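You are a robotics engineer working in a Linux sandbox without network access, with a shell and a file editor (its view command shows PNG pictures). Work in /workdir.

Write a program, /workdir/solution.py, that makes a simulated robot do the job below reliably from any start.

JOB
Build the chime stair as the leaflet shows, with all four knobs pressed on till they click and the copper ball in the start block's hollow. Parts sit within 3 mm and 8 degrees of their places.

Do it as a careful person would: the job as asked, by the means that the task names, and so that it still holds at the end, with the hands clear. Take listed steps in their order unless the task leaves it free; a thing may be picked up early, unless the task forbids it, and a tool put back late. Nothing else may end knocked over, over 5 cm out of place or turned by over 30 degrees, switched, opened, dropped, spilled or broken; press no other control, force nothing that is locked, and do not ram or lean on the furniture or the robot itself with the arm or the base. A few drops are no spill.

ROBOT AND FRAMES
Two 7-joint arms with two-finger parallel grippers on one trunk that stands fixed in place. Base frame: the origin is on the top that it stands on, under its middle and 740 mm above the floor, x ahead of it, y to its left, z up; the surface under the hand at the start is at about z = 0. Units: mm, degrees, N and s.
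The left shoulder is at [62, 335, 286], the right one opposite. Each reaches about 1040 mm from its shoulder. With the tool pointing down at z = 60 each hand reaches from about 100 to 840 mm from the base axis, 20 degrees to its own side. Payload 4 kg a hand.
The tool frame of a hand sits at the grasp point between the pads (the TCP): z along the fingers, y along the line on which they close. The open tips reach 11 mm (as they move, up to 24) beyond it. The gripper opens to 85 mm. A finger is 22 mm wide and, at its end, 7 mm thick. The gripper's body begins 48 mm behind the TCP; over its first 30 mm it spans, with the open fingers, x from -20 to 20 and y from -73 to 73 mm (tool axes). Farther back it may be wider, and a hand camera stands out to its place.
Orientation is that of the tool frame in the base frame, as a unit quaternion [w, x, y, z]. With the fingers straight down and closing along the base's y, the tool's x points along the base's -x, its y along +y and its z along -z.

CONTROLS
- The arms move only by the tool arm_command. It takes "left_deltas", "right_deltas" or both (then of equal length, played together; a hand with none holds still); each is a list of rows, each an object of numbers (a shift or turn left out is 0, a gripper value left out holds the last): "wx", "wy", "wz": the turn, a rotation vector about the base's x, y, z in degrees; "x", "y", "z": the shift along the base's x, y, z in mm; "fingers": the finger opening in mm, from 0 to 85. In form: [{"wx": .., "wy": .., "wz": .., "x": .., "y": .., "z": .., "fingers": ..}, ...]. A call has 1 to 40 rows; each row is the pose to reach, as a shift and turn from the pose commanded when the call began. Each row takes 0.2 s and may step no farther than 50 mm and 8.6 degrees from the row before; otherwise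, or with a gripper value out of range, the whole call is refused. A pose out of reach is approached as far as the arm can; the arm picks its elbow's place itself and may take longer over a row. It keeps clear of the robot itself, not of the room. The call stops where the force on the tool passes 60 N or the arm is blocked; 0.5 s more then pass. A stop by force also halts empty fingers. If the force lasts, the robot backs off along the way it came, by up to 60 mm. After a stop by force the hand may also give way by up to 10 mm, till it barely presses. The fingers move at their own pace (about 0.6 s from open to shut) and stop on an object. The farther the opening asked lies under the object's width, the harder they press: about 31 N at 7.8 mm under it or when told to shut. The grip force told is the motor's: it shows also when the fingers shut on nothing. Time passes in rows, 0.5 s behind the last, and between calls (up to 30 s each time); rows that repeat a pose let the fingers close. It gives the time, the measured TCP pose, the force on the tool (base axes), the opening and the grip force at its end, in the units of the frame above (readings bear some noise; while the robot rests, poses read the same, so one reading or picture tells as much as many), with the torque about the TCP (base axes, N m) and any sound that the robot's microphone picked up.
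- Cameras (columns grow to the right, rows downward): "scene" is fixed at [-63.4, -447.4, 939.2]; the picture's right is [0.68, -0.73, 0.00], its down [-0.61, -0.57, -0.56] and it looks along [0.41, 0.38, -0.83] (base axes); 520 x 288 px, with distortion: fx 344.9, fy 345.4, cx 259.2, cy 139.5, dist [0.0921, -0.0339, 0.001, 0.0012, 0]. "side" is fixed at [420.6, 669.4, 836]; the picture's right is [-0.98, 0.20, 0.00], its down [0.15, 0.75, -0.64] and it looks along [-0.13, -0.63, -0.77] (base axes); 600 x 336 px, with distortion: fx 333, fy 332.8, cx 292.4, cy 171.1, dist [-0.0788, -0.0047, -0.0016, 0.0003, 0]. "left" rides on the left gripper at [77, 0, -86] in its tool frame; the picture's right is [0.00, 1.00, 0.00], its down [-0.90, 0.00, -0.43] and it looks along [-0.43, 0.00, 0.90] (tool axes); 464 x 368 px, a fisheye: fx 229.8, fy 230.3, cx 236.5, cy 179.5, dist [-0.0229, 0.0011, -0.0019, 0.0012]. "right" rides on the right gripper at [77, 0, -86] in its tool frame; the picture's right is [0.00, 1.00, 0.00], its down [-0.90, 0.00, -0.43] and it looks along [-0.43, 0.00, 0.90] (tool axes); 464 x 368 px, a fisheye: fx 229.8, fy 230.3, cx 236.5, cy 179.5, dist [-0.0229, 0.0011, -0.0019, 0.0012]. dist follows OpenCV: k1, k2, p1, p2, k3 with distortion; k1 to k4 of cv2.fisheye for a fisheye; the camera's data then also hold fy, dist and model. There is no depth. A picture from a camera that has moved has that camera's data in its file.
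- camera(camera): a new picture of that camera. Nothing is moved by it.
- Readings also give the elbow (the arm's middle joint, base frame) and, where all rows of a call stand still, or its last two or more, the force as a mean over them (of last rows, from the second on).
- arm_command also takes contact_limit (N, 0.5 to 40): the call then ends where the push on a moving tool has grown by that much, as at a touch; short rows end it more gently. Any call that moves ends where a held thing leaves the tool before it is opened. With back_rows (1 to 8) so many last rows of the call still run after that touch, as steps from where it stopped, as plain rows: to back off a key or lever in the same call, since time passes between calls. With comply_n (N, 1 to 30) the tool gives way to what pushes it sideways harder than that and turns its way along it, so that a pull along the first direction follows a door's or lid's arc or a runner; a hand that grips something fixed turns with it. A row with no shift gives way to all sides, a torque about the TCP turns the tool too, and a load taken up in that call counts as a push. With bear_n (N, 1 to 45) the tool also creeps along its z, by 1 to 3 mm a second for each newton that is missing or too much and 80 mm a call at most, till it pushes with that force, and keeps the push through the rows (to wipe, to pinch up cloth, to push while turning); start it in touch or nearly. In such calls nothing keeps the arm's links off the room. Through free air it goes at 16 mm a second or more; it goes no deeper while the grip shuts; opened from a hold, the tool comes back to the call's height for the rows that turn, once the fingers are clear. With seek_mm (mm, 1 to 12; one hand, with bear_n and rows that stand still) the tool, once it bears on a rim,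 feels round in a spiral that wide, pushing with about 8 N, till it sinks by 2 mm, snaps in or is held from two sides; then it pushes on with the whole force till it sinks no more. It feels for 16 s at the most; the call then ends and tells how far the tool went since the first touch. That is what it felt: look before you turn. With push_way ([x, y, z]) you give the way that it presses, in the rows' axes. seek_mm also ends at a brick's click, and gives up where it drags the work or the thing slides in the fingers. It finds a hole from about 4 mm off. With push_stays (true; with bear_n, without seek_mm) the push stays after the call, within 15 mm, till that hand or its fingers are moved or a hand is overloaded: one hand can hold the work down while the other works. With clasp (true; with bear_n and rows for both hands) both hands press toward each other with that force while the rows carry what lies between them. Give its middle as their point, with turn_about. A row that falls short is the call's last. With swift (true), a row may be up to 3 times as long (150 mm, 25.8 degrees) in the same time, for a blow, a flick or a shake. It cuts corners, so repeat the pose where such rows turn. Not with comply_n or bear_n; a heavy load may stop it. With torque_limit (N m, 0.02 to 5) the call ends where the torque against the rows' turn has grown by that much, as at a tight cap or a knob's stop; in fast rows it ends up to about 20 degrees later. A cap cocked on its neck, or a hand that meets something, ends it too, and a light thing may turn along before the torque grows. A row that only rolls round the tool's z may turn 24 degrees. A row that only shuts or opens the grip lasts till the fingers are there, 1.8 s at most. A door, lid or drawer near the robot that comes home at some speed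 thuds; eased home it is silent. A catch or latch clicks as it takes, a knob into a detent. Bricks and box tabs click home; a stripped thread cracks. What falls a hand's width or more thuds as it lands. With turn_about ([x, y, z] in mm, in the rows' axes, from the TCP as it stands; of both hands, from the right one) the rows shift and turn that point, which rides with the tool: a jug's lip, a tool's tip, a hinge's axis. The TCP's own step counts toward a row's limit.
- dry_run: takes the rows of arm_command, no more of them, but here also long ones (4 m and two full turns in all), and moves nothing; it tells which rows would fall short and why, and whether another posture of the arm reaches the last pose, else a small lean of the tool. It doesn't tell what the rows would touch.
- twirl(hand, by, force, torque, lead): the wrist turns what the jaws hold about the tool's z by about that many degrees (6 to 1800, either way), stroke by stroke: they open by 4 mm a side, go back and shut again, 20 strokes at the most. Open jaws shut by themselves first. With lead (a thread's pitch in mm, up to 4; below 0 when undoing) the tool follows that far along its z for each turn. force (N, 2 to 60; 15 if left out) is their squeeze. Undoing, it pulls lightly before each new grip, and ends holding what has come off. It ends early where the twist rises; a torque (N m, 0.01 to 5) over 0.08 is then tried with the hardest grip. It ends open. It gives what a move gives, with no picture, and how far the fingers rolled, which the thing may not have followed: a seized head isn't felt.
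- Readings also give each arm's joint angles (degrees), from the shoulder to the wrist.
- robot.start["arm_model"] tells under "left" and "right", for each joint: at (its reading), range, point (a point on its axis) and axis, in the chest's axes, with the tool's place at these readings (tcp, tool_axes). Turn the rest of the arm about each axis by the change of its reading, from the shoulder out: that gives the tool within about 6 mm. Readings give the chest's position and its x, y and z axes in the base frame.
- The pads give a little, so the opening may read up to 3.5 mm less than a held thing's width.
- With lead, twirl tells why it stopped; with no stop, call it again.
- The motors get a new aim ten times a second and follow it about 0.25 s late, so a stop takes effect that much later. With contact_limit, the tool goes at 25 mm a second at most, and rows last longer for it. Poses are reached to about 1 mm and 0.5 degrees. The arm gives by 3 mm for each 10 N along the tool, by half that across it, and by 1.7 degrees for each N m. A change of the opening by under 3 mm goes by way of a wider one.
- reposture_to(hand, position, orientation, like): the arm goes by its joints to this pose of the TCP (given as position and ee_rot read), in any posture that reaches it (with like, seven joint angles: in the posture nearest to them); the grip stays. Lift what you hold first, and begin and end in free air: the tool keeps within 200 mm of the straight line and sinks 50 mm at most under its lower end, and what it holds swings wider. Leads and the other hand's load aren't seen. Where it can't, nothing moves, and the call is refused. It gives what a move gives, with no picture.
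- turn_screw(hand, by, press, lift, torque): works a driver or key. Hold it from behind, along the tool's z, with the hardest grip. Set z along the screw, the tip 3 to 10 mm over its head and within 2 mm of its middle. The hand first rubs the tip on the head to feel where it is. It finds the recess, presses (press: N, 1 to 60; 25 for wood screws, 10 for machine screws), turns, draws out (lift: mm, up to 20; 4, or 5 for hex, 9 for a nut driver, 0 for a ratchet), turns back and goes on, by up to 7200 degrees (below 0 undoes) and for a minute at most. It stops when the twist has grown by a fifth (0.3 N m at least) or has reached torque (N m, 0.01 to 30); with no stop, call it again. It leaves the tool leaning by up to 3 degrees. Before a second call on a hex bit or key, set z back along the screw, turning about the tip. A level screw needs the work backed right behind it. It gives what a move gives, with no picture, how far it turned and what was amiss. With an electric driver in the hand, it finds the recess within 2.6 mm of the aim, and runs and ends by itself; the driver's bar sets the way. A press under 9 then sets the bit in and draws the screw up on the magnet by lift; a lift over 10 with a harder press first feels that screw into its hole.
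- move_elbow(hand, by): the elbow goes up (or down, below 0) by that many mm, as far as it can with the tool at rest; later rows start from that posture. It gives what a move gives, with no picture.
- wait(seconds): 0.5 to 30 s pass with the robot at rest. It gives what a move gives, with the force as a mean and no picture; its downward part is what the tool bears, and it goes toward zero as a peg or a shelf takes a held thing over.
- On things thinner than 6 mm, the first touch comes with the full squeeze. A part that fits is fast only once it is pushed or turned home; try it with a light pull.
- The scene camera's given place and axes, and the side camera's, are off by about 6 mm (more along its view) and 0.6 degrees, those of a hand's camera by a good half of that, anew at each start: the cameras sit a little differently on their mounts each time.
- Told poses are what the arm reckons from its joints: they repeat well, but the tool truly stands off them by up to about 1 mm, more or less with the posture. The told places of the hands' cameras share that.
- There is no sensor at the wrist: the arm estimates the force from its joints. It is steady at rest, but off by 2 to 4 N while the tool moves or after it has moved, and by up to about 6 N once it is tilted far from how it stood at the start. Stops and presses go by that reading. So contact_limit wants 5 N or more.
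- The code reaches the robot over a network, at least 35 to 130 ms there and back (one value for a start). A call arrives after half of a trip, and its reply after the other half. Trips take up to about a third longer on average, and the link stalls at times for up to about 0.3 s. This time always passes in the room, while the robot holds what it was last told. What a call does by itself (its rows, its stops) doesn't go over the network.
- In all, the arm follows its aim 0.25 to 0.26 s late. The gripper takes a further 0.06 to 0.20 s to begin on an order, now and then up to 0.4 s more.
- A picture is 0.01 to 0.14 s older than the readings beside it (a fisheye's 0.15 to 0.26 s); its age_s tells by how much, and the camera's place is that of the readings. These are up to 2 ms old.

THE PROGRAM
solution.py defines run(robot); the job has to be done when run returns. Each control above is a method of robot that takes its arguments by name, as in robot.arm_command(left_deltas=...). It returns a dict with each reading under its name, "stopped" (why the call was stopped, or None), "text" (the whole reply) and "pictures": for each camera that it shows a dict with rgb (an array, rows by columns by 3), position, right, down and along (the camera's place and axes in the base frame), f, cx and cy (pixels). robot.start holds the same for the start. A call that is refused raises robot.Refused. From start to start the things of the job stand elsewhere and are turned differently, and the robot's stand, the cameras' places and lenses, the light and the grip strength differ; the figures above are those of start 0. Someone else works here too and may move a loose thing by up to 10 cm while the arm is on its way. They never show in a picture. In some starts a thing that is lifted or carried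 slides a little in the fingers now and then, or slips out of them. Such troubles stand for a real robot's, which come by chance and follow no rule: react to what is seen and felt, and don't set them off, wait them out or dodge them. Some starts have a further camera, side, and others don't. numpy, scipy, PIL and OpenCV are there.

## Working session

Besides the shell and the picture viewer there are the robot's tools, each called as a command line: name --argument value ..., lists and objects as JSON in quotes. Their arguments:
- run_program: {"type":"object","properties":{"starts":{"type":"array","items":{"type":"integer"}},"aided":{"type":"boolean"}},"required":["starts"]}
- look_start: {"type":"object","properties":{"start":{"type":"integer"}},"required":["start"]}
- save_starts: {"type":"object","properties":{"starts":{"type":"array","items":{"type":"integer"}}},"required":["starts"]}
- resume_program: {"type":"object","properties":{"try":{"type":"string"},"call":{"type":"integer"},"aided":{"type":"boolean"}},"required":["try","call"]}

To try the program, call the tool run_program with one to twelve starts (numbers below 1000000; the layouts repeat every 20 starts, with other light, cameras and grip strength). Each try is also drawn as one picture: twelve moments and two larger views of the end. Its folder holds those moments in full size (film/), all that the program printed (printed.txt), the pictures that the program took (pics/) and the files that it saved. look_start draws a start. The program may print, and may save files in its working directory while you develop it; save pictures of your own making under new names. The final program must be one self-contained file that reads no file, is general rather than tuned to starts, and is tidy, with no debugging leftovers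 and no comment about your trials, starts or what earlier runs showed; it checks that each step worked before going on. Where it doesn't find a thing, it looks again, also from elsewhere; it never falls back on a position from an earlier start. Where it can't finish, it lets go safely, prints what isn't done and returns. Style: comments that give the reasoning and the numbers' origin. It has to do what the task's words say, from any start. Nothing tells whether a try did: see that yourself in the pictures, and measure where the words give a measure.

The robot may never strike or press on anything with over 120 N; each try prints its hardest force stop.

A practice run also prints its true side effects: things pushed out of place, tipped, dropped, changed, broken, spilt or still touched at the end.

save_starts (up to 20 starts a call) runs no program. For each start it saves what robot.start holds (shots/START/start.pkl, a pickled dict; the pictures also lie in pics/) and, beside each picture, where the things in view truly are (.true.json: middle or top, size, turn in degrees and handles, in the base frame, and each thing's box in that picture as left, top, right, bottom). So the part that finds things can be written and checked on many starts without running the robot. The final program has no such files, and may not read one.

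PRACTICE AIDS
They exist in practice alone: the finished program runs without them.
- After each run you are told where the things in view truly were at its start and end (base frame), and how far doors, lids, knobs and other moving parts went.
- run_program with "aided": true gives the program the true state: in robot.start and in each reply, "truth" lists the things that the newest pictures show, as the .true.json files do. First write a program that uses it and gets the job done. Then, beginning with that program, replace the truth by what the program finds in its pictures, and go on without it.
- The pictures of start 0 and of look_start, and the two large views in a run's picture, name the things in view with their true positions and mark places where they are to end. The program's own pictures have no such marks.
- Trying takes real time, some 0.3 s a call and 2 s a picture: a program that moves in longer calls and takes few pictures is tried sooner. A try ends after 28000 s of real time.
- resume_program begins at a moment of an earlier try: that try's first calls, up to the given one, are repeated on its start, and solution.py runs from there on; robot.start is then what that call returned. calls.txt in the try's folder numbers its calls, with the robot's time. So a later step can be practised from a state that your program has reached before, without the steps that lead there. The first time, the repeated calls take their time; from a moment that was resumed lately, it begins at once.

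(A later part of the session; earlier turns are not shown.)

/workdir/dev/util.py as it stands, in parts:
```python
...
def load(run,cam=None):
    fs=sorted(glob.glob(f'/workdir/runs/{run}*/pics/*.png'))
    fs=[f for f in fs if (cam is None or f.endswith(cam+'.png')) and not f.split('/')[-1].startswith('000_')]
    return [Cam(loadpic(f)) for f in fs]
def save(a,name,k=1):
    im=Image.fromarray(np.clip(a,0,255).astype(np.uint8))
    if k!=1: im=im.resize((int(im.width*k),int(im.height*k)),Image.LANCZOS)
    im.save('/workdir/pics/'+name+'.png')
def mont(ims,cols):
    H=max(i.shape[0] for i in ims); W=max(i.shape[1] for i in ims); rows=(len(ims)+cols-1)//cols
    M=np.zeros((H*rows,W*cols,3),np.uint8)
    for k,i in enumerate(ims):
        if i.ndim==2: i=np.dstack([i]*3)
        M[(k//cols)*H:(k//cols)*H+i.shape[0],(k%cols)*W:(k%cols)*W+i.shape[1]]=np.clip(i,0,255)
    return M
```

```bash
cd /workdir && cat dev/lib0.py dev/util.py dev/fit0.py dev/kin0.py
```

```text
import numpy as np, cv2, math, pickle
from scipy.spatial.transform import Rotation as Rot

class Cam:
    def __init__(s, p):
        s.pos=np.array(p['position'],float)
        R=np.array([p['right'],p['down'],p['along']],float)
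        u,_,vt=np.linalg.svd(R); s.R=u@vt
        s.fx=p['f']; s.fy=p.get('fy',p['f']); s.cx=p['cx']; s.cy=p['cy']
        s.dist=np.array(p.get('dist',[0]*5),float); s.fish=p.get('model')=='fisheye'
        s.rgb=p.get('rgb')
    def project(s,P):
        P=np.asarray(P,float); q=(P-s.pos)@s.R.T
        x,y,z=q[...,0],q[...,1],q[...,2]
        if s.fish:
            r=np.hypot(x,y)+1e-12; th=np.arctan2(r,z); k=s.dist; t2=th*th
            td=th*(1+t2*(k[0]+t2*(k[1]+t2*(k[2]+t2*k[3]))))
            a,b=x*td/r,y*td/r
        else:
            z=np.maximum(z,1e-6); a,b=x/z,y/z; r2=a*a+b*b; k1,k2,p1,p2,k3=s.dist
            g=1+r2*(k1+r2*(k2+r2*k3))
            a,b=a*g+2*p1*a*b+p2*(r2+2*a*a), b*g+p1*(r2+2*b*b)+2*p2*a*b
        return np.stack([s.fx*a+s.cx,s.fy*b+s.cy],-1)
    def ray(s,uv):
        uv=np.asarray(uv,float); a=(uv[...,0]-s.cx)/s.fx; b=(uv[...,1]-s.cy)/s.fy
        if s.fish:
            td=np.hypot(a,b)+1e-12; th=td.copy(); k=s.dist
            for _ in range(8):
                t2=th*th; th=td/(1+t2*(k[0]+t2*(k[1]+t2*(k[2]+t2*k[3]))))
            d=np.stack([np.sin(th)*a/td,np.sin(th)*b/td,np.cos(th)],-1)
        else:
            k1,k2,p1,p2,k3=s.dist; x,y=a.copy(),b.copy()
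            for _ in range(10):
                r2=x*x+y*y; g=1+r2*(k1+r2*(k2+r2*k3))
                x,y=(a-2*p1*x*y-p2*(r2+2*x*x))/g,(b-p1*(r2+2*y*y)-2*p2*x*y)/g
            d=np.stack([x,y,np.ones_like(x)],-1); d/=np.linalg.norm(d,axis=-1,keepdims=True)
        return d@s.R
    def at_z(s,uv,z):
        d=s.ray(uv); t=(z-s.pos[2])/d[...,2]
        return s.pos+d*t[...,None]
    def plane(s,o,ex,ey,w,h,interp=cv2.INTER_CUBIC):
        j,i=np.meshgrid(np.arange(w),np.arange(h))
        P=np.asarray(o)+j[...,None]*np.asarray(ex)+i[...,None]*np.asarray(ey)
        uv=s.project(P).astype(np.float32)
        return cv2.remap(s.rgb,uv[...,0],uv[...,1],interp)

def quatR(q): return Rot.from_quat([q[1],q[2],q[3],q[0]]).as_matrix()
DOWN=np.diag([-1.,1,-1])
def Rz(d): return Rot.from_euler('z',d,degrees=True).as_matrix()
def Ry(d): return Rot.from_euler('y',d,degrees=True).as_matrix()
def Rx(d): return Rot.from_euler('x',d,degrees=True).as_matrix()
def tool(yaw,pitch=0): return Rz(yaw)@Ry(pitch)@DOWN
CAMOFF=np.array([77.,0,-86])

class Arm:
    def __init__(s,robot,name):
        s.r=robot; s.n=name; s.read(robot.start)
    def read(s,rep):
        s.rep=rep; s.p=np.array(rep[s.n+'_position'],float); s.R=quatR(rep[s.n+'_ee_rot'])
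        s.gap=rep[s.n+'_finger_gap']; s.F=np.array(rep[s.n+'_contact_force']); s.q=np.array(rep[s.n+'_joint angles'])
    def rows(s,p,R=None,fingers=None,step=45,ang=8,hold=0):
        d=np.asarray(p,float)-s.p
        w=np.zeros(3) if R is None else Rot.from_matrix(R@s.R.T).as_rotvec(degrees=True)
        n=max(1,int(math.ceil(max(np.linalg.norm(d)/step,np.linalg.norm(w)/ang))))
        out=[]
        for i in list(range(1,n+1))+[n]*hold:
            r=dict(zip(('x','y','z','wx','wy','wz'),[float(v) for v in np.r_[d,w]*i/n]))
            if fingers is not None: r['fingers']=float(fingers)
            out.append(r)
        return out
    def go(s,p,R=None,fingers=None,step=45,ang=8,hold=0,**kw):
        rep=s.r.arm_command(**{s.n+'_deltas':s.rows(p,R,fingers,step,ang,hold)},**kw)
        s.read(rep)
        print(s.n,'go',np.round(p,1),'->',s.p,'F',s.F,'gap',s.gap,'stop',rep['stopped'],'q',s.q,'t',rep['time_s'])
        return rep
    def look(s,campos,R,**kw):
        s.go(np.asarray(campos)-R@CAMOFF,R,**kw)
        return s.r.camera(camera=s.n)
import sys,glob,json; sys.path.insert(0,'/workdir/dev')
from lib0 import *
from PIL import Image
def loadpic(f):
    d=json.load(open(f[:-4]+'.json')); d['rgb']=np.array(Image.open(f).convert('RGB')); return d
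def load(run,cam=None):
    fs=sorted(glob.glob(f'/workdir/runs/{run}*/pics/*.png'))
    fs=[f for f in fs if (cam is None or f.endswith(cam+'.png')) and not f.split('/')[-1].startswith('000_')]
    return [Cam(loadpic(f)) for f in fs]
def save(a,name,k=1):
    im=Image.fromarray(np.clip(a,0,255).astype(np.uint8))
    if k!=1: im=im.resize((int(im.width*k),int(im.height*k)),Image.LANCZOS)
    im.save('/workdir/pics/'+name+'.png')
def mont(ims,cols):
    H=max(i.shape[0] for i in ims); W=max(i.shape[1] for i in ims); rows=(len(ims)+cols-1)//cols
    M=np.zeros((H*rows,W*cols,3),np.uint8)
    for k,i in enumerate(ims):
        if i.ndim==2: i=np.dstack([i]*3)
        M[(k//cols)*H:(k//cols)*H+i.shape[0],(k%cols)*W:(k%cols)*W+i.shape[1]]=np.clip(i,0,255)
    return M
from util import *
from scipy.optimize import least_squares
def rotv(v): return Rot.from_rotvec(v,degrees=True).as_matrix()
class Shape:
    def __init__(s): s.P=[];s.T=[];s.S=[];s.W=[];s.tag=[];s.boxes=[];s.cyls=[];s.sil=[]
    def line(s,a,b,side=None,w=None,step=3,tag='',n=None,m=1.5):
        a=np.array(a,float);b=np.array(b,float);L=np.linalg.norm(b-a);t=(b-a)/L
        n=n or max(1,int((L-2*m)/step)+1)
        for u in (np.linspace(m,L-m,n) if n>1 else [L/2]):
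            s.P.append(a+t*u);s.T.append(t);s.S.append(side if side is not None else (0,0,0));s.W.append(w if w is not None else (0,0,0));s.tag.append(tag)
    def poly(s,pts,sign=1,w=None,step=3,tag='',ns=None):
        pts=np.array(pts,float)
        for i in range(len(pts)):
            a,b=pts[i],pts[(i+1)%len(pts)]; d=(b-a)/np.linalg.norm(b-a)
            s.line(a,b,sign*np.array([d[1],-d[0],0]),w,step,tag+str(i),None if ns is None else ns[i%len(ns)])
    def ring(s,c,r,sign=1,w=None,n=16,tag=''):
        for a in np.arange(n)*2*np.pi/n:
            e=np.array([np.cos(a),np.sin(a),0]); s.P.append(np.array(c)+r*e);s.T.append([-e[1],e[0],0]);s.S.append(sign*e);s.W.append(w if w is not None else (0,0,0));s.tag.append(tag)
    def side(s,c,r,z0,z1,w=None,n=5,tag=''): s.sil.append((c,r,z0,z1,w,n,tag))
    def samples(s,eye):
        P,T,S,W,tag=list(s.P),list(s.T),list(s.S),list(s.W),list(s.tag)
        for c,r,z0,z1,w,n,tg in s.sil:
            d=eye[:2]-np.array(c[:2]); D=np.linalg.norm(d); a0=np.arctan2(d[1],d[0]); da=np.arccos(min(1,r/D))
            for sg in (-1,1):
                e=np.array([np.cos(a0+sg*da),np.sin(a0+sg*da),0])
                for z in np.linspace(z0,z1,n):
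                    P.append(np.array([c[0],c[1],z])+r*e);T.append([0,0,1]);S.append(e);W.append(w if w is not None else (0,0,0));tag.append(tg)
        return [np.array(v,float) for v in (P,T,S,W)]+[np.array(tag)]
    def hidden(s,P,eye,eps=.4):
        d=eye-P; hid=np.zeros(len(P),bool); d=np.where(np.abs(d)<1e-9,1e-9,d)
        for lo,hi in s.boxes:
            t0=(np.array(lo)+eps-P)/d;t1=(np.array(hi)-eps-P)/d
            a=np.minimum(t0,t1).max(1);b=np.maximum(t0,t1).min(1); hid|=(a<b)&(b>0)&(a<1)
        for c,r,z0,z1 in s.cyls:
            o=P[:,:2]-np.array(c[:2]);A=(d[:,:2]**2).sum(1);B=(o*d[:,:2]).sum(1);Cc=(o*o).sum(1)-(r-eps)**2;D=B*B-A*Cc;q=np.sqrt(np.maximum(D,0))
            ta=(z0+eps-P[:,2])/d[:,2];tb=(z1-eps-P[:,2])/d[:,2]
            a=np.maximum((-B-q)/A,np.minimum(ta,tb));b=np.minimum((-B+q)/A,np.maximum(ta,tb)); hid|=(D>0)&(a<b)&(b>0)&(a<1)
        return hid
def freemask():
    m=np.zeros((368,464),np.uint8); cv2.circle(m,(236,180),243,1,-1); m[:3]=0;m[:,:3]=0;m[:,-3:]=0
    cv2.fillPoly(m,[np.array([[0,368],[50,255],[110,250],[135,205],[180,205],[180,295],[300,295],[300,205],[345,205],[370,250],[430,255],[464,368]])],0)
    return m
MASK=freemask(); GAM=[1.0]
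def measure(c,P,T,S,W,reach,mask=MASK):
    uv=c.project(P); t=c.project(P+.1*T)-uv; tl=np.linalg.norm(t,axis=1,keepdims=True); t/=tl+1e-9
    n=np.stack([-t[:,1],t[:,0]],1); sg=((c.project(P+.1*S)-uv)*n).sum(1); n*=np.where(sg<0,-1,1)[:,None]
    iu=np.clip(np.round(uv).astype(int),0,[463,367]); ok=(mask[iu[:,1],iu[:,0]]>0)&(tl[:,0]>.03)
    k=np.arange(-reach-2,reach+2.01,.5); img=(255*(c.rgb/255.)**GAM[0]).astype(np.float32); pr=0
    for o in (-1.2,0,1.2):
        g=(uv[:,None]+o*t[:,None]+k[None,:,None]*n[:,None]).astype(np.float32)
        pr=pr+cv2.remap(img,g[...,0],g[...,1],cv2.INTER_LINEAR)/3
    g=(pr[:,:-4]+pr[:,1:-3]-pr[:,3:-1]-pr[:,4:])/3; k=k[2:-2]
    G=np.where(np.abs(W).sum(1,keepdims=True)>0,(g*W[:,None]).sum(2),np.linalg.norm(g,axis=2)/1.73)
    pk=(G[:,1:-1]>=G[:,:-2])&(G[:,1:-1]>G[:,2:])
    sc=np.where(pk,G[:,1:-1]*np.exp(-.5*(k[1:-1]/reach)**2*2),-1); j=sc.argmax(1)+1; i=np.arange(len(P))
    a,b,d=G[i,j-1],G[i,j],G[i,j+1]; off=k[j]+.5*.5*(a-d)/np.minimum(a-2*b+d,-1e-6)
    ok&=(sc.max(1)>0)&(b>2.5)
    return uv+off[:,None]*n,n,ok,b
def corrected(c,he,fk=None):
    import copy; d=copy.copy(c); d.pos=c.pos+c.R.T@he[:3]; d.R=rotv(he[3:]).T@c.R
    if fk is not None: d.pos=d.pos+fk[:3]; d.R=d.R@rotv(fk[3:]).T
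    return d
def bundle(cams,hands,build,g0,gsig,pose0,psig,he0,hesig,fksig,reaches,verbose=True,sig=.35):
    """pose: x y z rx ry yaw"""
    names=list(g0); nv=len(cams); nh=len(he0)
    x0=np.r_[[g0[k] for k in names],pose0,np.ravel(he0),np.zeros(6*nv)]
    sg=np.r_[[gsig.get(k,2) if isinstance(gsig,dict) else gsig for k in names],psig,np.tile(hesig,nh),np.tile(fksig,nv)]; ng=len(names)
    def world(x):
        sh=build(dict(zip(names,x[:ng]))); p=x[ng:ng+6]; R=Rz(p[5])@rotv([p[3],p[4],0]); out=[]
        for v,c in enumerate(cams):
            d=corrected(c,x[ng+6+6*hands[v]:][:6],x[ng+6+6*nh+6*v:][:6]); eye=(d.pos-p[:3])@R
            P,T,S,W,tag=sh.samples(eye); out.append((d,P@R.T+p[:3],T@R.T,S@R.T,W,tag,P,eye,sh))
        return out
    x=x0.copy()
    for reach in reaches:
        w=world(x); M=[]
        for d,P,T,S,W,tag,Pl,eye,sh in w:
            q,n,ok,b=measure(d,P,T,S,W,reach); ok&=~sh.hidden(Pl,eye); M.append((q,n,ok,b))
        def res(x): return np.concatenate([((o[0].project(o[1])-m[0])*m[1]).sum(1)[m[2]] for o,m in zip(world(x),M)])
        r=res(x); J=np.stack([(res(x+1e-3*np.eye(len(x))[i])-r)/1e-3 if sg[i]>1e-4 else 0*r for i in range(len(x))],1)
        b=np.concatenate([m[3][m[2]] for m in M]); dx=np.zeros(len(x))
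        for it in range(8):
            e=r+J@dx; wt=np.minimum(b/10,1)/(1+(e/max(.4,reach*.2))**2)/sig**2/4
            H=J.T@(J*wt[:,None])+np.diag(1/sg**2); dx=np.linalg.solve(H,-J.T@(wt*r)-(x-x0)/sg**2)
        x+=dx
    e=r+J@dx; sd=np.sqrt(np.diag(np.linalg.inv(H)))
    if verbose:
        print('n',len(e),'mad',np.median(np.abs(e)).round(3)); print({k:(round(float(v),2),round(float(s),2)) for k,v,s in zip(names,x,sd)})
        print('pose',x[ng:ng+6].round(2),'he',x[ng+6:ng+6+6*nh].round(2),'sd',sd[ng+6:ng+6+6*nh].round(2))
    return x,world(x),M
def overlay(w,M,k=3,pad=15):
    out=[]
    for o,m in zip(w,M):
        uv=o[0].project(o[1]); vis=~o[8].hidden(o[6],o[7]); lo=np.clip(uv.min(0)-pad,0,[463,367]).astype(int); hi=np.clip(uv.max(0)+pad,0,[464,368]).astype(int)
        im=cv2.resize(o[0].rgb[lo[1]:hi[1],lo[0]:hi[0]],None,fx=k,fy=k,interpolation=cv2.INTER_CUBIC)
        e=np.abs(((uv-m[0])*m[1]).sum(1))
        for p,ok,ee in zip(uv[vis],m[2][vis],e[vis]): cv2.circle(im,tuple(np.round((p-lo+.5)*k-.5).astype(int)),1,(0,0,255) if not ok else (0,255,255) if ee<.7 else (255,0,0),-1)
        out.append(im)
    return out
def grid(c,o,ex,ey,u0,u1,v0,v1,k=6,tick=10):
    ex=np.array(ex,float);ey=np.array(ey,float)
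    im=c.plane(np.array(o)+ex*u0+ey*v1,ex/k,-ey/k,int((u1-u0)*k),int((v1-v0)*k)).copy(); ov=im.copy()
    for u in range(int(np.ceil(u0/tick))*tick,int(u1)+1,tick): cv2.line(ov,(int((u-u0)*k),0),(int((u-u0)*k),9999),(0,255,255)); cv2.putText(im,str(u),(int((u-u0)*k)+1,10),0,.35,(255,0,0))
    for v in range(int(np.ceil(v0/tick))*tick,int(v1)+1,tick): cv2.line(ov,(0,int((v1-v)*k)),(9999,int((v1-v)*k)),(0,255,255)); cv2.putText(im,str(v),(1,int((v1-v)*k)-2),0,.35,(255,0,0))
    return (im*.75+ov*.25).astype(np.uint8)
def C003():
    he=np.load('/workdir/dev/he003.npy'); return [corrected(c,he[int(i>=16)]) for i,c in enumerate(load('003'))]
from util import *
def fk(m,q):
    T=np.eye(4); pts=[]
    for a,p,ax,qq in zip(m['at'],m['point'],m['axis'],q):
        pts.append(T[:3,:3]@np.array(p)+T[:3,3])
        R=Rot.from_rotvec(np.array(ax)/np.linalg.norm(ax)*(qq-a),degrees=True).as_matrix(); S=np.eye(4); S[:3,:3]=R; S[:3,3]=np.array(p)-R@p; T=T@S
    o=np.array([0,0,286]); return T[:3,:3]@m['tcp']+T[:3,3]+o, T[:3,:3]@np.array(m['tool_axes']).T, np.array(pts)+o
def like(side,p,R):
    s=1 if side=='left' else -1
    S=np.array([60,330*s,286.]); W=np.array(p)-310*R[:,2]-S
    az=math.atan2(W[1],W[0]); h=math.hypot(W[0],W[1]); D=math.hypot(h,W[2]); a,b=421,314.5
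    j4=math.acos(np.clip((D*D-a*a-b*b)/(2*a*b),-1,1)); j2=math.atan2(h,W[2])-math.atan2(b*math.sin(j4),a+b*math.cos(j4))
    M=(Rz(math.degrees(az))@Ry(math.degrees(j2+j4))).T@R
    j5,j6,j7=Rot.from_matrix(M).as_euler('ZYZ',degrees=True)
    w=lambda a:(a+180)%360-180
    return np.array([-s*math.degrees(az),math.degrees(j2),0,math.degrees(j4),w(s*j5),j6,w(s*j7+180)*1])
```

```bash
cd /workdir && cat dev/m_base.py dev/m_parts.py solution.py tools_show.py
```

```text
from fit0 import *
np.set_printoptions(suppress=True,linewidth=170)
def base(g):
    s=Shape(); w=(1,0,-.3)
    L,Wd=g['L']/2,g['W']/2
    for sg in (-1,1):
        s.line([-L+8,sg*Wd,22],[L-8,sg*Wd,22],[0,sg,0],w,n=50); s.line([sg*L,-Wd+8,22],[sg*L,Wd-8,22],[sg,0,0],w,n=28)
        R=Rz(-sg*g['ga']); a,b=g['gl']/2,g['gw']/2
        s.poly([R@np.array(p)+[g['gx'],sg*g['gy'],22] for p in ((-a,-b,0),(a,-b,0),(a,b,0),(-a,b,0))],-1,w,ns=(45,4))
    for c,a,b in ((g['sx'],g['sl']/2,g['sw']/2),(g['ex'],g['el']/2,g['ew']/2)):
        s.poly([(c-a,-b,22),(c+a,-b,22),(c+a,b,22),(c-a,b,22)],-1,w,ns=(13,15))
    return s
if __name__=='__main__':
    C=load('003'); idx=list(range(7))+list(range(16,23)); cams=[C[i] for i in idx]; hands=[0]*7+[1]*7
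    g=dict(L=270,W=150,ga=4.9,gl=162.6,gw=12.6,gx=0,gy=35,sx=-106,sl=44.6,sw=50.6,ex=105,el=42.6,ew=50.6)
    x,w,M=bundle(cams,hands,base,g,1e-5,[325,-7,0,0,0,-85],[3,3,1e-5,1e-5,1e-5,1],np.zeros((2,6)),[4,4,4,.5,.5,.5],[.1]*3+[.02]*3,[10,8,5,3,2])
    x,w,M=bundle(cams,hands,base,g,dict(L=.01,W=1),x[13:19],[3,3,1e-5,1e-5,1e-5,1],x[19:31].reshape(2,6),[4,4,4,.5,.5,.5],[.5]*3+[.1]*3,[2,2,1.5])
    print(x[31:].reshape(-1,6).round(2)); np.save('he003.npy',x[19:31].reshape(2,6))
    save(mont(overlay(w[:2],M[:2],2.5),2),'a')
from fit0 import *
np.set_printoptions(suppress=True,linewidth=170)
LUM=(.33,.33,.33); DARK=(-.33,-.33,-.33)
def stringer(g):
    s=Shape(); h=g['w']/2; p=g['p']; wood=(1,0,-1)
    for i in range(6):
        z=g['z0']-g['dz']*i; a=(i-3)*p; b=a+p; c=(i-2.5)*g['pp']+g['px']
        s.boxes.append(((a,-h,0),(b,h,z))); s.cyls.append(((c,0),1.7,z,z+12)); s.cyls.append(((c,0),4.4,z,z+2))
        for sg in (-1,1): s.line((a,sg*h,z),(b,sg*h,z),(0,sg,0),None,n=8)
        s.line((b,-h,z),(b,h,z),(1,0,0),None,n=4)
        s.ring((c,0,z+g['wz']),g['wr'],1,DARK,12)
        s.side((c,0),g['pr'],z+5,z+9,None,3)
    s.line((-3*p,-h,g['z0']),(-3*p,h,g['z0']),(-1,0,0),None,n=4)
    for sg in (-1,1):
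        s.line((-3*p,sg*h,0),(-3*p,sg*h,g['z0']),(-1,0,0),None,n=15); s.line((3*p,sg*h,0),(3*p,sg*h,24),(1,0,0),None,n=6)
    return s
def bar(g):
    s=Shape(); a,b=g['w']/2,g['L']/2
    s.poly([(-a,-b,5),(a,-b,5),(a,b,5),(-a,b,5)],1,None,ns=(6,40))
    for sg in (-1,1): s.ring((0,sg*g['h'],5),g['r'],1,DARK,12)
    return s
def fence(g):
    s=Shape(); G=(-.5,1,-.5); h=g['rw']/2
    for sg,z in ((-1,g['zh']),(1,g['zl'])):
        c=(sg*g['d'],0,z); s.ring(c,g['R'],1,G,20); s.ring(c,g['r'],-1,G,12); s.side(c,g['R'],z-13,z-3,G); s.cyls.append((c,g['R'],z-g['eh'],z)); s.ring((c[0],0,z-g['eh']),g['R'],1,G,20)
    f=lambda x,z: z-x*g['sl']
    s.line((-88,h,f(-88,g['rt'])),(88,h,f(88,g['rt'])),(0,1,0),G,n=40)
    s.line((-88,-h,f(-88,g['rt'])),(88,-h,f(88,g['rt'])),(0,-1,0),G,n=40)
    s.line((-88,-h,f(-88,g['rb'])),(88,-h,f(88,g['rb'])),(0,-1,0),G,n=40)
    return s
def block(g):
    s=Shape(); a,b,z=g['L']/2,g['W']/2,g['H']
    s.poly([(-a,-b,z),(a,-b,z),(a,b,z),(-a,b,z)],1,LUM,ns=(12,14)); s.boxes.append(((-a,-b,0),(a,b,z)))
    for x in (-a,a):
        for y in (-b,b): s.line((x,y,5),(x,y,z),(x,y,0),None,n=15)
    s.ring((g['hx'],0,z),g['hr'],-1,LUM)
    for sg in (-1,1):
        c=(g['px'],sg*g['py']); s.ring((*c,g['cz']),g['cr'],1,None); s.side(c,g['pr'],g['cz']+3,103,None,6); s.ring((*c,g['tz']),g['pr'],1,None,10)
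        s.cyls+=[(c,g['cr'],z,g['cz']),(c,g['pr'],z,g['tz'])]
    return s
def box(g):
    s=Shape(); a,b,z=g['L']/2,g['W']/2,g['H']; t=g['t']
    s.poly([(-a,-b,z),(a,-b,z),(a,b,z),(-a,b,z)],1,LUM,ns=(12,14))
    s.poly([(-a+t,-b+t,z),(a-t,-b+t,z),(a-t,b-t,z),(-a+t,b-t,z)],-1,LUM,ns=(10,12))
    for sg in (-1,1):
        c=(g['px'],sg*g['py']); s.ring((*c,g['cz']),g['cr'],1,LUM); s.side(c,g['pr'],g['cz']+3,46,None,6); s.ring((*c,g['tz']),g['pr'],1,LUM,10)
        s.cyls+=[(c,g['cr'],2,g['cz']),(c,g['pr'],z,g['tz'])]
    return s
def go(idx,fn,g,pose,gs=1.5,reach=(6,4,3,2,1.5,1.5),fk=(.4,.1),k=3):
    cams=[C[i] for i in idx]; ps=[2,2,1e-5,1e-5,1e-5,1.5]
    x,w,M=bundle(cams,[0]*len(cams),fn,g,gs,pose,ps,np.zeros((1,6)),[1e-5]*6,[fk[0]]*3+[fk[1]]*3,reach); return overlay(w,M,k)
if __name__=='__main__':
    C=C003()
    o=go([7,9,10,11,12],stringer,dict(w=12,p=27,z0=64,dz=8,pp=27,px=0,wz=1.5,wr=4.5,pr=1.7),[410,298,4,0,0,-91],dict(p=.3,pp=.3,dz=.3,w=.5,wr=.5,pr=.3))
    for L,p,idx in ((150,(288,274),(13,14,15)),(142,(290,424),(14,)),(134,(287,174),(13,15)),(122,(289,374),(13,14)),(116,(287,224),(13,14,15)),(106,(289,324),(13,14,15))):
        go(idx,bar,dict(w=22,L=L,h=L*.276,r=2.5),[*p,13,0,0,-91])
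    o2=go([32,33,34,35,36,37,38],fence,dict(rw=8,zh=71,zl=16,d=98,R=7.5,r=3.5,eh=16,sl=.28,rt=39.5,rb=29),[427,-310,10,0,0,-90],dict(sl=.02))
    save(mont([o[1],o[2][::1].transpose(1,0,2),o2[2],o2[4]],2),'a',.75)
    o=go([23,24,25,26,27],block,dict(L=44,W=50,H=80,hx=-12,hr=6.5,px=12,py=16,cz=84,cr=7,pr=3,tz=105),[484,-80,0,0,0,5],dict(H=4,cz=4,px=3,py=3),(10,8,6,4,3,2,1.5,1.5))
    o+=go([30,31,35-4],box,dict(L=42,W=50,H=22,t=3,px=-10,py=16,cz=28,cr=7,pr=3,tz=49),[169,-117,0,0,0,-175],dict(H=4,cz=4,px=3,py=3),(10,8,6,4,3,2,1.5,1.5))
    save(mont(o,4),'b')
import numpy as np, cv2, math, pickle
from scipy.spatial.transform import Rotation as Rot

class Cam:
    def __init__(s, p):
        s.pos=np.array(p['position'],float)
        R=np.array([p['right'],p['down'],p['along']],float)
        u,_,vt=np.linalg.svd(R); s.R=u@vt
        s.fx=p['f']; s.fy=p.get('fy',p['f']); s.cx=p['cx']; s.cy=p['cy']
        s.dist=np.array(p.get('dist',[0]*5),float); s.fish=p.get('model')=='fisheye'
        s.rgb=p.get('rgb')
    def project(s,P):
        P=np.asarray(P,float); q=(P-s.pos)@s.R.T
        x,y,z=q[...,0],q[...,1],q[...,2]
        if s.fish:
            r=np.hypot(x,y)+1e-12; th=np.arctan2(r,z); k=s.dist; t2=th*th
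            td=th*(1+t2*(k[0]+t2*(k[1]+t2*(k[2]+t2*k[3]))))
            a,b=x*td/r,y*td/r
        else:
            z=np.maximum(z,1e-6); a,b=x/z,y/z; r2=a*a+b*b; k1,k2,p1,p2,k3=s.dist
            g=1+r2*(k1+r2*(k2+r2*k3))
            a,b=a*g+2*p1*a*b+p2*(r2+2*a*a), b*g+p1*(r2+2*b*b)+2*p2*a*b
        return np.stack([s.fx*a+s.cx,s.fy*b+s.cy],-1)
    def ray(s,uv):
        uv=np.asarray(uv,float); a=(uv[...,0]-s.cx)/s.fx; b=(uv[...,1]-s.cy)/s.fy
        if s.fish:
            td=np.hypot(a,b)+1e-12; th=td.copy(); k=s.dist
            for _ in range(8):
                t2=th*th; th=td/(1+t2*(k[0]+t2*(k[1]+t2*(k[2]+t2*k[3]))))
            d=np.stack([np.sin(th)*a/td,np.sin(th)*b/td,np.cos(th)],-1)
        else:
            k1,k2,p1,p2,k3=s.dist; x,y=a.copy(),b.copy()
            for _ in range(10):
                r2=x*x+y*y; g=1+r2*(k1+r2*(k2+r2*k3))
                x,y=(a-2*p1*x*y-p2*(r2+2*x*x))/g,(b-p1*(r2+2*y*y)-2*p2*x*y)/g
            d=np.stack([x,y,np.ones_like(x)],-1); d/=np.linalg.norm(d,axis=-1,keepdims=True)
        return d@s.R
    def at_z(s,uv,z):
        d=s.ray(uv); t=(z-s.pos[2])/d[...,2]
        return s.pos+d*t[...,None]
    def plane(s,o,ex,ey,w,h,interp=cv2.INTER_CUBIC):
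        j,i=np.meshgrid(np.arange(w),np.arange(h))
        P=np.asarray(o)+j[...,None]*np.asarray(ex)+i[...,None]*np.asarray(ey)
        uv=s.project(P).astype(np.float32)
        return cv2.remap(s.rgb,uv[...,0],uv[...,1],interp)

def quatR(q): return Rot.from_quat([q[1],q[2],q[3],q[0]]).as_matrix()
DOWN=np.diag([-1.,1,-1])
def Rz(d): return Rot.from_euler('z',d,degrees=True).as_matrix()
def Ry(d): return Rot.from_euler('y',d,degrees=True).as_matrix()
def Rx(d): return Rot.from_euler('x',d,degrees=True).as_matrix()
def tool(yaw,pitch=0): return Rz(yaw)@Ry(pitch)@DOWN
CAMOFF=np.array([77.,0,-86])

class Arm:
    def __init__(s,robot,name):
        s.r=robot; s.n=name; s.read(robot.start)
    def read(s,rep):
        s.rep=rep; s.p=np.array(rep[s.n+'_position'],float); s.R=quatR(rep[s.n+'_ee_rot'])
        s.gap=rep[s.n+'_finger_gap']; s.F=np.array(rep[s.n+'_contact_force']); s.q=np.array(rep[s.n+'_joint angles'])
    def rows(s,p,R=None,fingers=None,step=45,ang=8,hold=0):
        d=np.asarray(p,float)-s.p
        w=np.zeros(3) if R is None else Rot.from_matrix(R@s.R.T).as_rotvec(degrees=True)
        n=max(1,int(math.ceil(max(np.linalg.norm(d)/step,np.linalg.norm(w)/ang))))
        out=[]
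        for i in list(range(1,n+1))+[n]*hold:
            r=dict(zip(('x','y','z','wx','wy','wz'),[float(v) for v in np.r_[d,w]*i/n]))
            if fingers is not None: r['fingers']=float(fingers)
            out.append(r)
        return out
    def go(s,p,R=None,fingers=None,step=45,ang=8,hold=0,**kw):
        rep=s.r.arm_command(**{s.n+'_deltas':s.rows(p,R,fingers,step,ang,hold)},**kw)
        s.read(rep)
        print(s.n,'go',np.round(p,1),'->',s.p,'F',s.F,'gap',s.gap,'stop',rep['stopped'],'q',s.q,'t',rep['time_s'])
        return rep
    def look(s,campos,R,**kw):
        s.go(np.asarray(campos)-R@CAMOFF,R,**kw)
        return s.r.camera(camera=s.n)
import time, json
def quat(R):
    q=Rot.from_matrix(R).as_quat(); return [float(q[3]),float(q[0]),float(q[1]),float(q[2])]
def like(side,p,R):
    s=1 if side=='left' else -1
    S=np.array([60,330*s,286.]); W=np.array(p)-310*R[:,2]-S
    az=math.atan2(W[1],W[0]); h=math.hypot(W[0],W[1]); D=math.hypot(h,W[2]); a,b=421,314.5
    j4=math.acos(np.clip((D*D-a*a-b*b)/(2*a*b),-1,1)); j2=math.atan2(h,W[2])-math.atan2(b*math.sin(j4),a+b*math.cos(j4))
    M=(Rz(math.degrees(az))@Ry(math.degrees(j2+j4))).T@R
    j5,j6,j7=Rot.from_matrix(M).as_euler('ZYZ',degrees=True)
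    w=lambda a:(a+180)%360-180
    return [-s*math.degrees(az),math.degrees(j2),0,math.degrees(j4),w(s*j5),j6,w(s*j7+180)]
class A2(Arm):
    def log(s,what,rep,t):
        s.read(rep); e=Rot.from_matrix(s.R@s.cR.T).as_rotvec(degrees=True)
        print(s.n[0],what,'err',np.round(s.p-s.cp,1),'q',np.round(s.q).astype(int),'elbow',np.round(rep[s.n+'_elbow']),'t',rep['time_s'],'real',round(time.time()-t,1),rep['stopped'] or '',file=LOG)
    def post(s,p,R):
        t=time.time(); q=like(s.n,p,R)
        rep=s.r.reposture_to(hand=s.n,position=[float(v) for v in p],orientation=quat(R),like=[float(v) for v in q]); s.cp=np.array(p,float); s.cR=R; s.log('post',rep,t)
    def to(s,p,R=None,fingers=None,step=45,hold=1,**kw):
        t=time.time(); R=s.cR if R is None else R; s.p,s.R=s.cp,s.cR
        rep=s.r.arm_command(**{s.n+'_deltas':s.rows(p,R,fingers,step,8.4,hold)},**kw); s.cp=np.array(p,float); s.cR=R; s.log('to %s'%np.round(p,1),rep,t); return rep
    def up(s):
        t=time.time(); s.log('elbow',s.r.move_elbow(hand=s.n,by=100),t)
    def pic(s,c=None):
        r=s.r.camera(camera=c or s.n)
        for t in r['truth'] if isinstance(r['truth'],list) else r['truth']['things']: TR[(t['name'],tuple(t['centre']))]=t
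TR={}
def run(robot):
    global LOG
    LOG=open('log.txt','w'); np.set_printoptions(suppress=True,linewidth=200); t0=time.time()
    L=A2(robot,'left'); R=A2(robot,'right')
    L.post([370,230,260],tool(90)); R.post([370,-230,260],tool(-90))
    L.pic(); R.pic()
    tr=robot.start['truth']; tr=tr if isinstance(tr,list) else tr['things']
    b=[t for t in tr if 'base' in t['name']][0]['centre']; f=[t['centre'][1] for t in tr if 'fence' in t['name']]; y0=np.mean(f)+310 if abs(f[0]-f[1])<9 else 50
    R.to([330,min(y0-420,-250),260]);R.pic()
    for A,s in ((L,1),(R,-1)):
        az=math.degrees(math.atan2(b[1]-330*s,b[0]-60))
        for k,j7 in enumerate((120,40,-40,-120)):
            A.to([b[0],b[1],160],tool(az+s*(180-j7))); A.pic()
        A.up()
        A.to(A.cp+[0,0,60],tool(az+s*180))
        if s>0: A.to([370,y0+400,260],tool(90)); A.pic(); A.to([370,max(y0+300,420),260]); A.up()
        else: A.to([420,y0-250,260],tool(-90)); A.pic()
    json.dump(list(TR.values()),open('truth.json','w')); LOG.close(); print('real',time.time()-t0,t0)
import json,glob,sys
for s in range(20):
    seen={}
    for f in sorted(glob.glob(f'shots/{s}/pics/*.true.json')):
        d=json.load(open(f))
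        for t in d['things']:
            seen[(t['name'],tuple(t['centre']))]=t
    print('---',s,[f.split('_')[-1][:-10] for f in sorted(glob.glob(f'shots/{s}/pics/*.true.json'))])
    for k,t in sorted(seen.items()):
        print('  ',t['name'],t['centre'],t['size'],t['yaw'],t['tilt'],t['foot_top_z'],{k:v for k,v in t.items() if k not in ('name','centre','size','yaw','tilt','foot_top_z','box')} or '')
```

```bash
cd /workdir && cat > /tmp/v.py <<'E'
import sys; sys.path.insert(0,'/workdir/dev')
from util import *
C=load(sys.argv[1]); save(mont([c.rgb for c in C][:12],4),'a')
E
python3 /tmp/v.py 005_start4; ls runs/005_start4/pics; cat runs/005_start4/log.txt; python3 -c "
import json
for t in json.load(open('runs/005_start4/truth.json')): print(t['name'],t['centre'],t['size'],t['yaw'])"
```

```text
000_left.json
000_left.png
000_right.json
000_right.png
000_scene.json
000_scene.png
000_side.json
000_side.png
004_left.json
004_left.png
005_right.json
005_right.png
007_right.json
007_right.png
010_left.json
010_left.png
012_left.json
012_left.png
015_left.json
015_left.png
017_left.json
017_left.png
022_left.json
022_left.png
027_right.json
027_right.png
030_right.json
030_right.png
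032_right.json
032_right.png
035_right.json
035_right.png
040_right.json
040_right.png
l post err [-0.5  0.  -0.4] q [ 19   6   2 110   0  64  73] elbow [101. 322. 705.] t 4.0 real 3.8 
r post err [ 0.  -0.1  0.6] q [ 22   6   5 110  -1  65  73] elbow [ 101. -320.  705.] t 15.2 real 11.0 
r to [ 330. -520.  260.] err [-0.3 -0.3  0.2] q [-10   6  28 110  -3  65 130] elbow [ 107. -345.  704.] t 17.5 real 2.4 
l to [ 320. -105.  160.] err [-0.2 -0.2  0.2] q [ 45  37 -24  86  16  61 106] elbow [243. 157. 623.] t 20.6 real 4.0 
l to [ 320. -105.  160.] err [-0.5 -0.4  0.3] q [56 35 -5 86  3 59 38] elbow [198. 135. 632.] t 23.5 real 3.3 
l to [ 320. -105.  160.] err [ 0.4 -0.2 -0.6] q [ 69  35  16  87 -11  59 -30] elbow [153. 107. 630.] t 26.3 real 3.7 
l to [ 320. -105.  160.] err [ 0.   0.2 -0.1] q [  82   38   37   88  -24   62 -100] elbow [105.  73. 616.] t 29.2 real 4.2 
l elbow err [-0.1  0.2  0.2] q [  67   34   14   87   -9   59 -113] elbow [157. 111. 632.] t 30.9 real 1.8 
l to [ 320. -105.  220.] err [ 0.1 -0.3  0.4] q [ 49  32 -17  81  10  68  -8] elbow [209. 167. 644.] t 34.6 real 4.2 
l to [370. 300. 260.] err [-0.3  1.1 -0.2] q [ -3   4  -9 112   0  64  84] elbow [ 88. 337. 706.] t 37.4 real 4.7 
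l to [370 420 260] err [-0.1  0.4 -0.4] q [-16   5   1 110   0  65 107] elbow [ 97. 346. 705.] t 38.9 real 1.9 
l elbow err [-0.1  0.  -0.2] q [-16   5   1 110   0  65 106] elbow [ 96. 346. 705.] t 39.7 real 1.2 
r to [ 320. -105.  160.] err [-0.5  0.5 -0.3] q [ 32  17 -11 117   5  46 115] elbow [ 168. -270.  688.] t 42.6 real 3.6 
r to [ 320. -105.  160.] err [-0.1  0.2 -0.2] q [ 44  16   4 118  -2  46  42] elbow [ 150. -251.  689.] t 45.5 real 4.0 
r to [ 320. -105.  160.] err [-0.6  0.2  0.1] q [ 58  17  22 119  -9  46 -30] elbow [ 130. -229.  688.] t 48.3 real 4.0 
r to [ 320. -105.  160.] err [-0.4  0.3 -0.3] q [  72   19   39  119  -16   47 -102] elbow [ 110. -201.  683.] t 51.1 real 3.7 
r elbow err [-0.3  0.4 -0.1] q [  60   17   24  119   -9   46 -109] elbow [ 128. -225.  688.] t 52.6 real 2.1 
r to [ 320. -105.  220.] err [0.2 0.  0.3] q [ 42  11   1 112   0  57   0] elbow [ 122. -282.  699.] t 56.4 real 3.4 
r to [ 420. -350.  260.] err [ 0.2 -0.7  0.2] q [-36  14 -40 103  10  66  83] elbow [ 135. -394.  695.] t 58.9 real 4.7 
chime stair base [320.0, -105.0, 11.0] [270.0, 150.0, 22.0] -90.0
stepped stringer [403.0, 237.0, 42.0] [162.0, 12.0, 76.0] -83.0
stepped stringer [456.0, 244.0, 42.0] [162.0, 12.0, 76.0] -83.0
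start block [251.0, -461.0, 57.0] [44.0, 50.0, 106.0] 59.0
end box [193.0, -209.0, 25.0] [42.0, 50.0, 50.0] 3.0
red chime bar [285.0, 198.0, 16.0] [22.0, 150.0, 5.0] -83.0
orange chime bar [267.0, 347.0, 16.0] [22.0, 142.0, 5.0] -83.0
yellow chime bar [297.0, 99.0, 16.0] [22.0, 134.0, 5.0] -83.0
green chime bar [273.0, 297.0, 16.0] [22.0, 122.0, 5.0] -83.0
blue chime bar [291.0, 148.0, 16.0] [22.0, 116.0, 5.0] -83.0
purple chime bar [279.0, 247.0, 16.0] [22.0, 106.0, 5.0] -83.0
copper ball [307.0, -246.0, 6.0] [13.0, 13.0, 13.0] 14.0
sloping fence [427.0, -410.0, 46.0] [211.0, 15.0, 71.0] -90.0
sloping fence [481.0, -410.0, 46.0] [211.0, 15.0, 71.0] -90.0
push-on knob [322.0, -433.0, 11.0] [15.0, 15.0, 13.0] 40.0
push-on knob [629.0, -420.0, 7.0] [15.0, 15.0, 13.0] 97.0
push-on knob [618.0, -384.0, 7.0] [15.0, 15.0, 13.0] -58.0
push-on knob [179.0, -277.0, 7.0] [15.0, 15.0, 13.0] -104.0
```

View /workdir/pics/a.png

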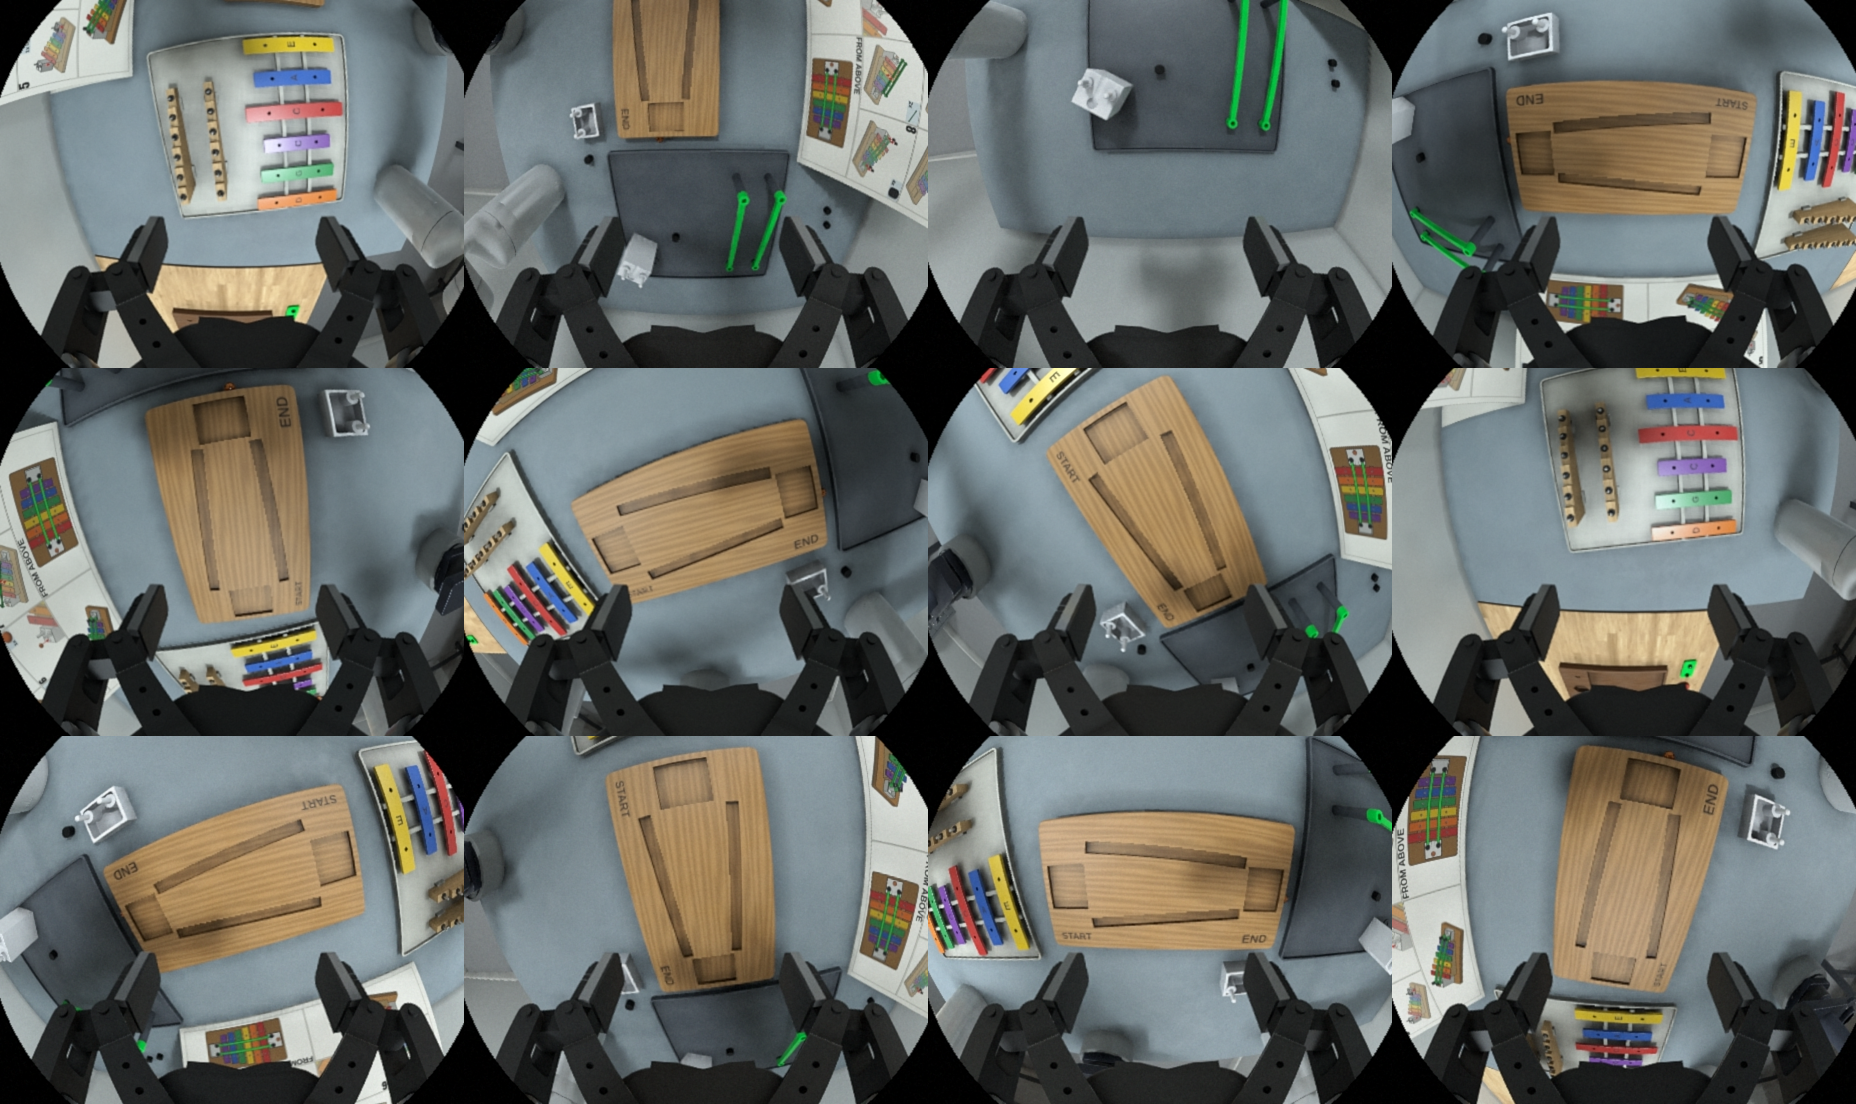

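```bash
cd /workdir && cat > dev/truths.py <<'E'
import json,glob
def truth(s):
    seen={}
    for f in sorted(glob.glob(f'/workdir/shots/{s}/pics/*.true.json')):
        for t in json.load(open(f))['things']: seen[(t['name'],tuple(t['centre']))]=t
    for f in glob.glob(f'/workdir/runs/00[56]_start{s}/truth.json'):
        for t in json.load(open(f)):
            if not any(k[0]==t['name'] and abs(k[1][0]-t['centre'][0])+abs(k[1][1]-t['centre'][1])<3 for k in seen): seen[(t['name'],tuple(t['centre']))]=t
    return list(seen.values())
if __name__=='__main__':
    for s in range(20):
        T=truth(s); f=lambda n,y=1:' '.join('(%d,%d%s%s)'%(*t['centre'][:2],',%d'%t['yaw'] if y else '','*' if t['foot_top_z'][0]>2 else '') for t in T if n in t['name'])
        print(s,'B',f('base'),'blk',f('block'),'box',f('box'),'ball',f('ball',0),'K',f('knob',0),'F',f('fence'),'S',f('stringer'),'red',f('red'))
E
python3 dev/truths.py
```

```text
0 B (325,-7,-85) blk (484,-80,5) box (187,-172,-176) ball (389,-242*) K (134,-411) (465,58) F (427,-310,-90*) (481,-310,-90*) S (410,298,-91*) (464,297,-91*) red (288,274,-91*)
1 B (326,-7,-91) blk (332,-405,12*) box (163,-326,138) ball (339,-190*) K (523,-274) (430,-10) (399,-332*) (258,-268*) F (427,-310,-90*) (481,-310,-90*) S (411,315,-92*) (465,314,-92*) red (288,294,-92*)
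2 B (241,13,-179) blk (330,-304,87*) box (179,-347,71) ball (353,-399*) K (226,-257*) (302,-362*) (456,-21) (194,-164) F (427,-310,-90*) (481,-310,-90*) S (409,282,-88*) (463,285,-88*) red (288,253,-88*)
3 B (238,30,178) blk (460,-18,-97) box (274,-496,-130) ball (340,-378*) K (421,82) (175,-360) (177,-228) F (427,-310,-90*) (481,-310,-90*) S (401,309,-85*) (455,314,-85*) red (282,274,-85*)
4 B (320,-105,-90) blk (251,-461,59*) box (193,-209,3) ball (307,-246) K (322,-433*) (629,-420) (618,-384) (179,-277) F (427,-410,-90*) (481,-410,-90*) S (403,237,-83*) (456,244,-83*) red (285,198,-83*)
5 B (270,-55,-90) blk (611,-319,160) box (411,-13,147) ball (136,-165) K (321,-542) (160,-58) (536,-332) F (377,-360,-90*) (431,-360,-90*) S (358,266,-89*) (412,267,-89*) red (236,239,-89*)
6 B (349,-55,-86) blk (142,42,-109) box (536,-329,-62) ball (195,-349*) K (226,-494*) (342,-295*) F (377,-360,-90*) (431,-360,-90*) S (363,282,-88*) (417,283,-88*) red (241,254,-88*)
7 B (345,-26,177) blk (393,-163,162) box (163,-324,-67) ball (150,-513) K (453,-166) (326,-409*) (226,-538) F (427,-360,-90*) (481,-360,-90*) S (427,250,-90*) (481,250,-90*) red (305,225,-90*)
8 B (219,93,-4) blk (303,-255,129*) box (190,-261,-80*) ball (112,-187) K (395,-65) (208,-360*) (174,-25) (253,-397*) F (365,-288,-89*) (419,-287,-89*) S (359,372,-86*) (413,377,-86*) red (240,338,-86*)
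9 B (228,101,150) blk (283,-233,107*) box (468,-17,-112) ball (183,-77) K (385,-198*) (480,149) (252,-413) F (427,-210,-90*) (481,-210,-90*) S (421,403,-90*) (475,403,-90*) red (299,378,-90*)
10 B (330,197,-94) blk (179,31,175) box (135,-241,49) ball (212,101) K (332,-243*) (490,156) (177,99) F (427,-110,-90*) (481,-110,-90*) S (400,537,-82*) (454,544,-82*) red (283,496,-82*)
11 B (330,191,180) blk (296,-133,-13*) box (147,-224,52) ball (335,9) K (390,-25*) (178,-94) F (427,-110,-90*) (481,-110,-90*) S (415,516,-93*) (469,514,-93*) red (292,497,-93*)
12 B (329,27,-171) blk (363,-391,-8*) box (281,-130,-157) ball (177,-162) K (247,-477) (481,-135) F (427,-310,-90*) (481,-310,-90*) S (427,300,-90*) (481,300,-90*) red (305,275,-90*)
13 B (231,19,1) blk (165,-441,97) box (328,-327,123*) ball (383,-405*) K (615,-316) (362,-542) (374,-177*) (171,-274) F (427,-310,-90*) (481,-310,-90*) S (408,316,-86*) (462,320,-86*) red (288,283,-86*)
14 B (279,-31,-178) blk (176,-201,-38) box (203,-528,-124) ball (460,-73) K (313,-337*) (176,-284) F (427,-360,-90*) (481,-360,-90*) S (395,294,-80*) (448,304,-80*) red (279,249,-80*)
15 B (231,109,-17) blk (446,10,-37) box (178,-155,94) ball (397,-90*) K (191,-39) (303,-329*) F (427,-210,-90*) (481,-210,-90*) S (407,409,-87*) (461,412,-87*) red (287,379,-87*)
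16 B (240,99,174) blk (639,-176,-32) box (353,-280,10*) ball (300,-237*) K (179,-96) (432,-82*) (297,-405) (423,-13) F (427,-210,-90*) (481,-210,-90*) S (401,390,-85*) (455,394,-85*) red (281,355,-85*)
17 B (362,-118,149) blk (305,-338,-64*) box (637,-361,-83) ball (211,-582) K (175,-395) (298,-443*) (184,-171) F (427,-410,-90*) (481,-410,-90*) S (414,217,-87*) (468,220,-87*) red (294,185,-87*)
18 B (306,50,-26) blk (130,-206,130) box (346,-317,-125*) ball (394,-254*) K (381,-105) (470,-243) (258,-413*) (595,-300) F (310,-213,0*) (310,-159,0*) S (361,350,-89*) (415,351,-89*) red (239,323,-89*)
19 B (341,-110,-91) blk (164,-68,-43) box (189,-183,-108) ball (261,-598) K (257,-526*) (454,-241) (465,-118) F (427,-410,-90*) (481,-410,-90*) S (402,243,-83*) (456,249,-83*) red (284,204,-83*)
```

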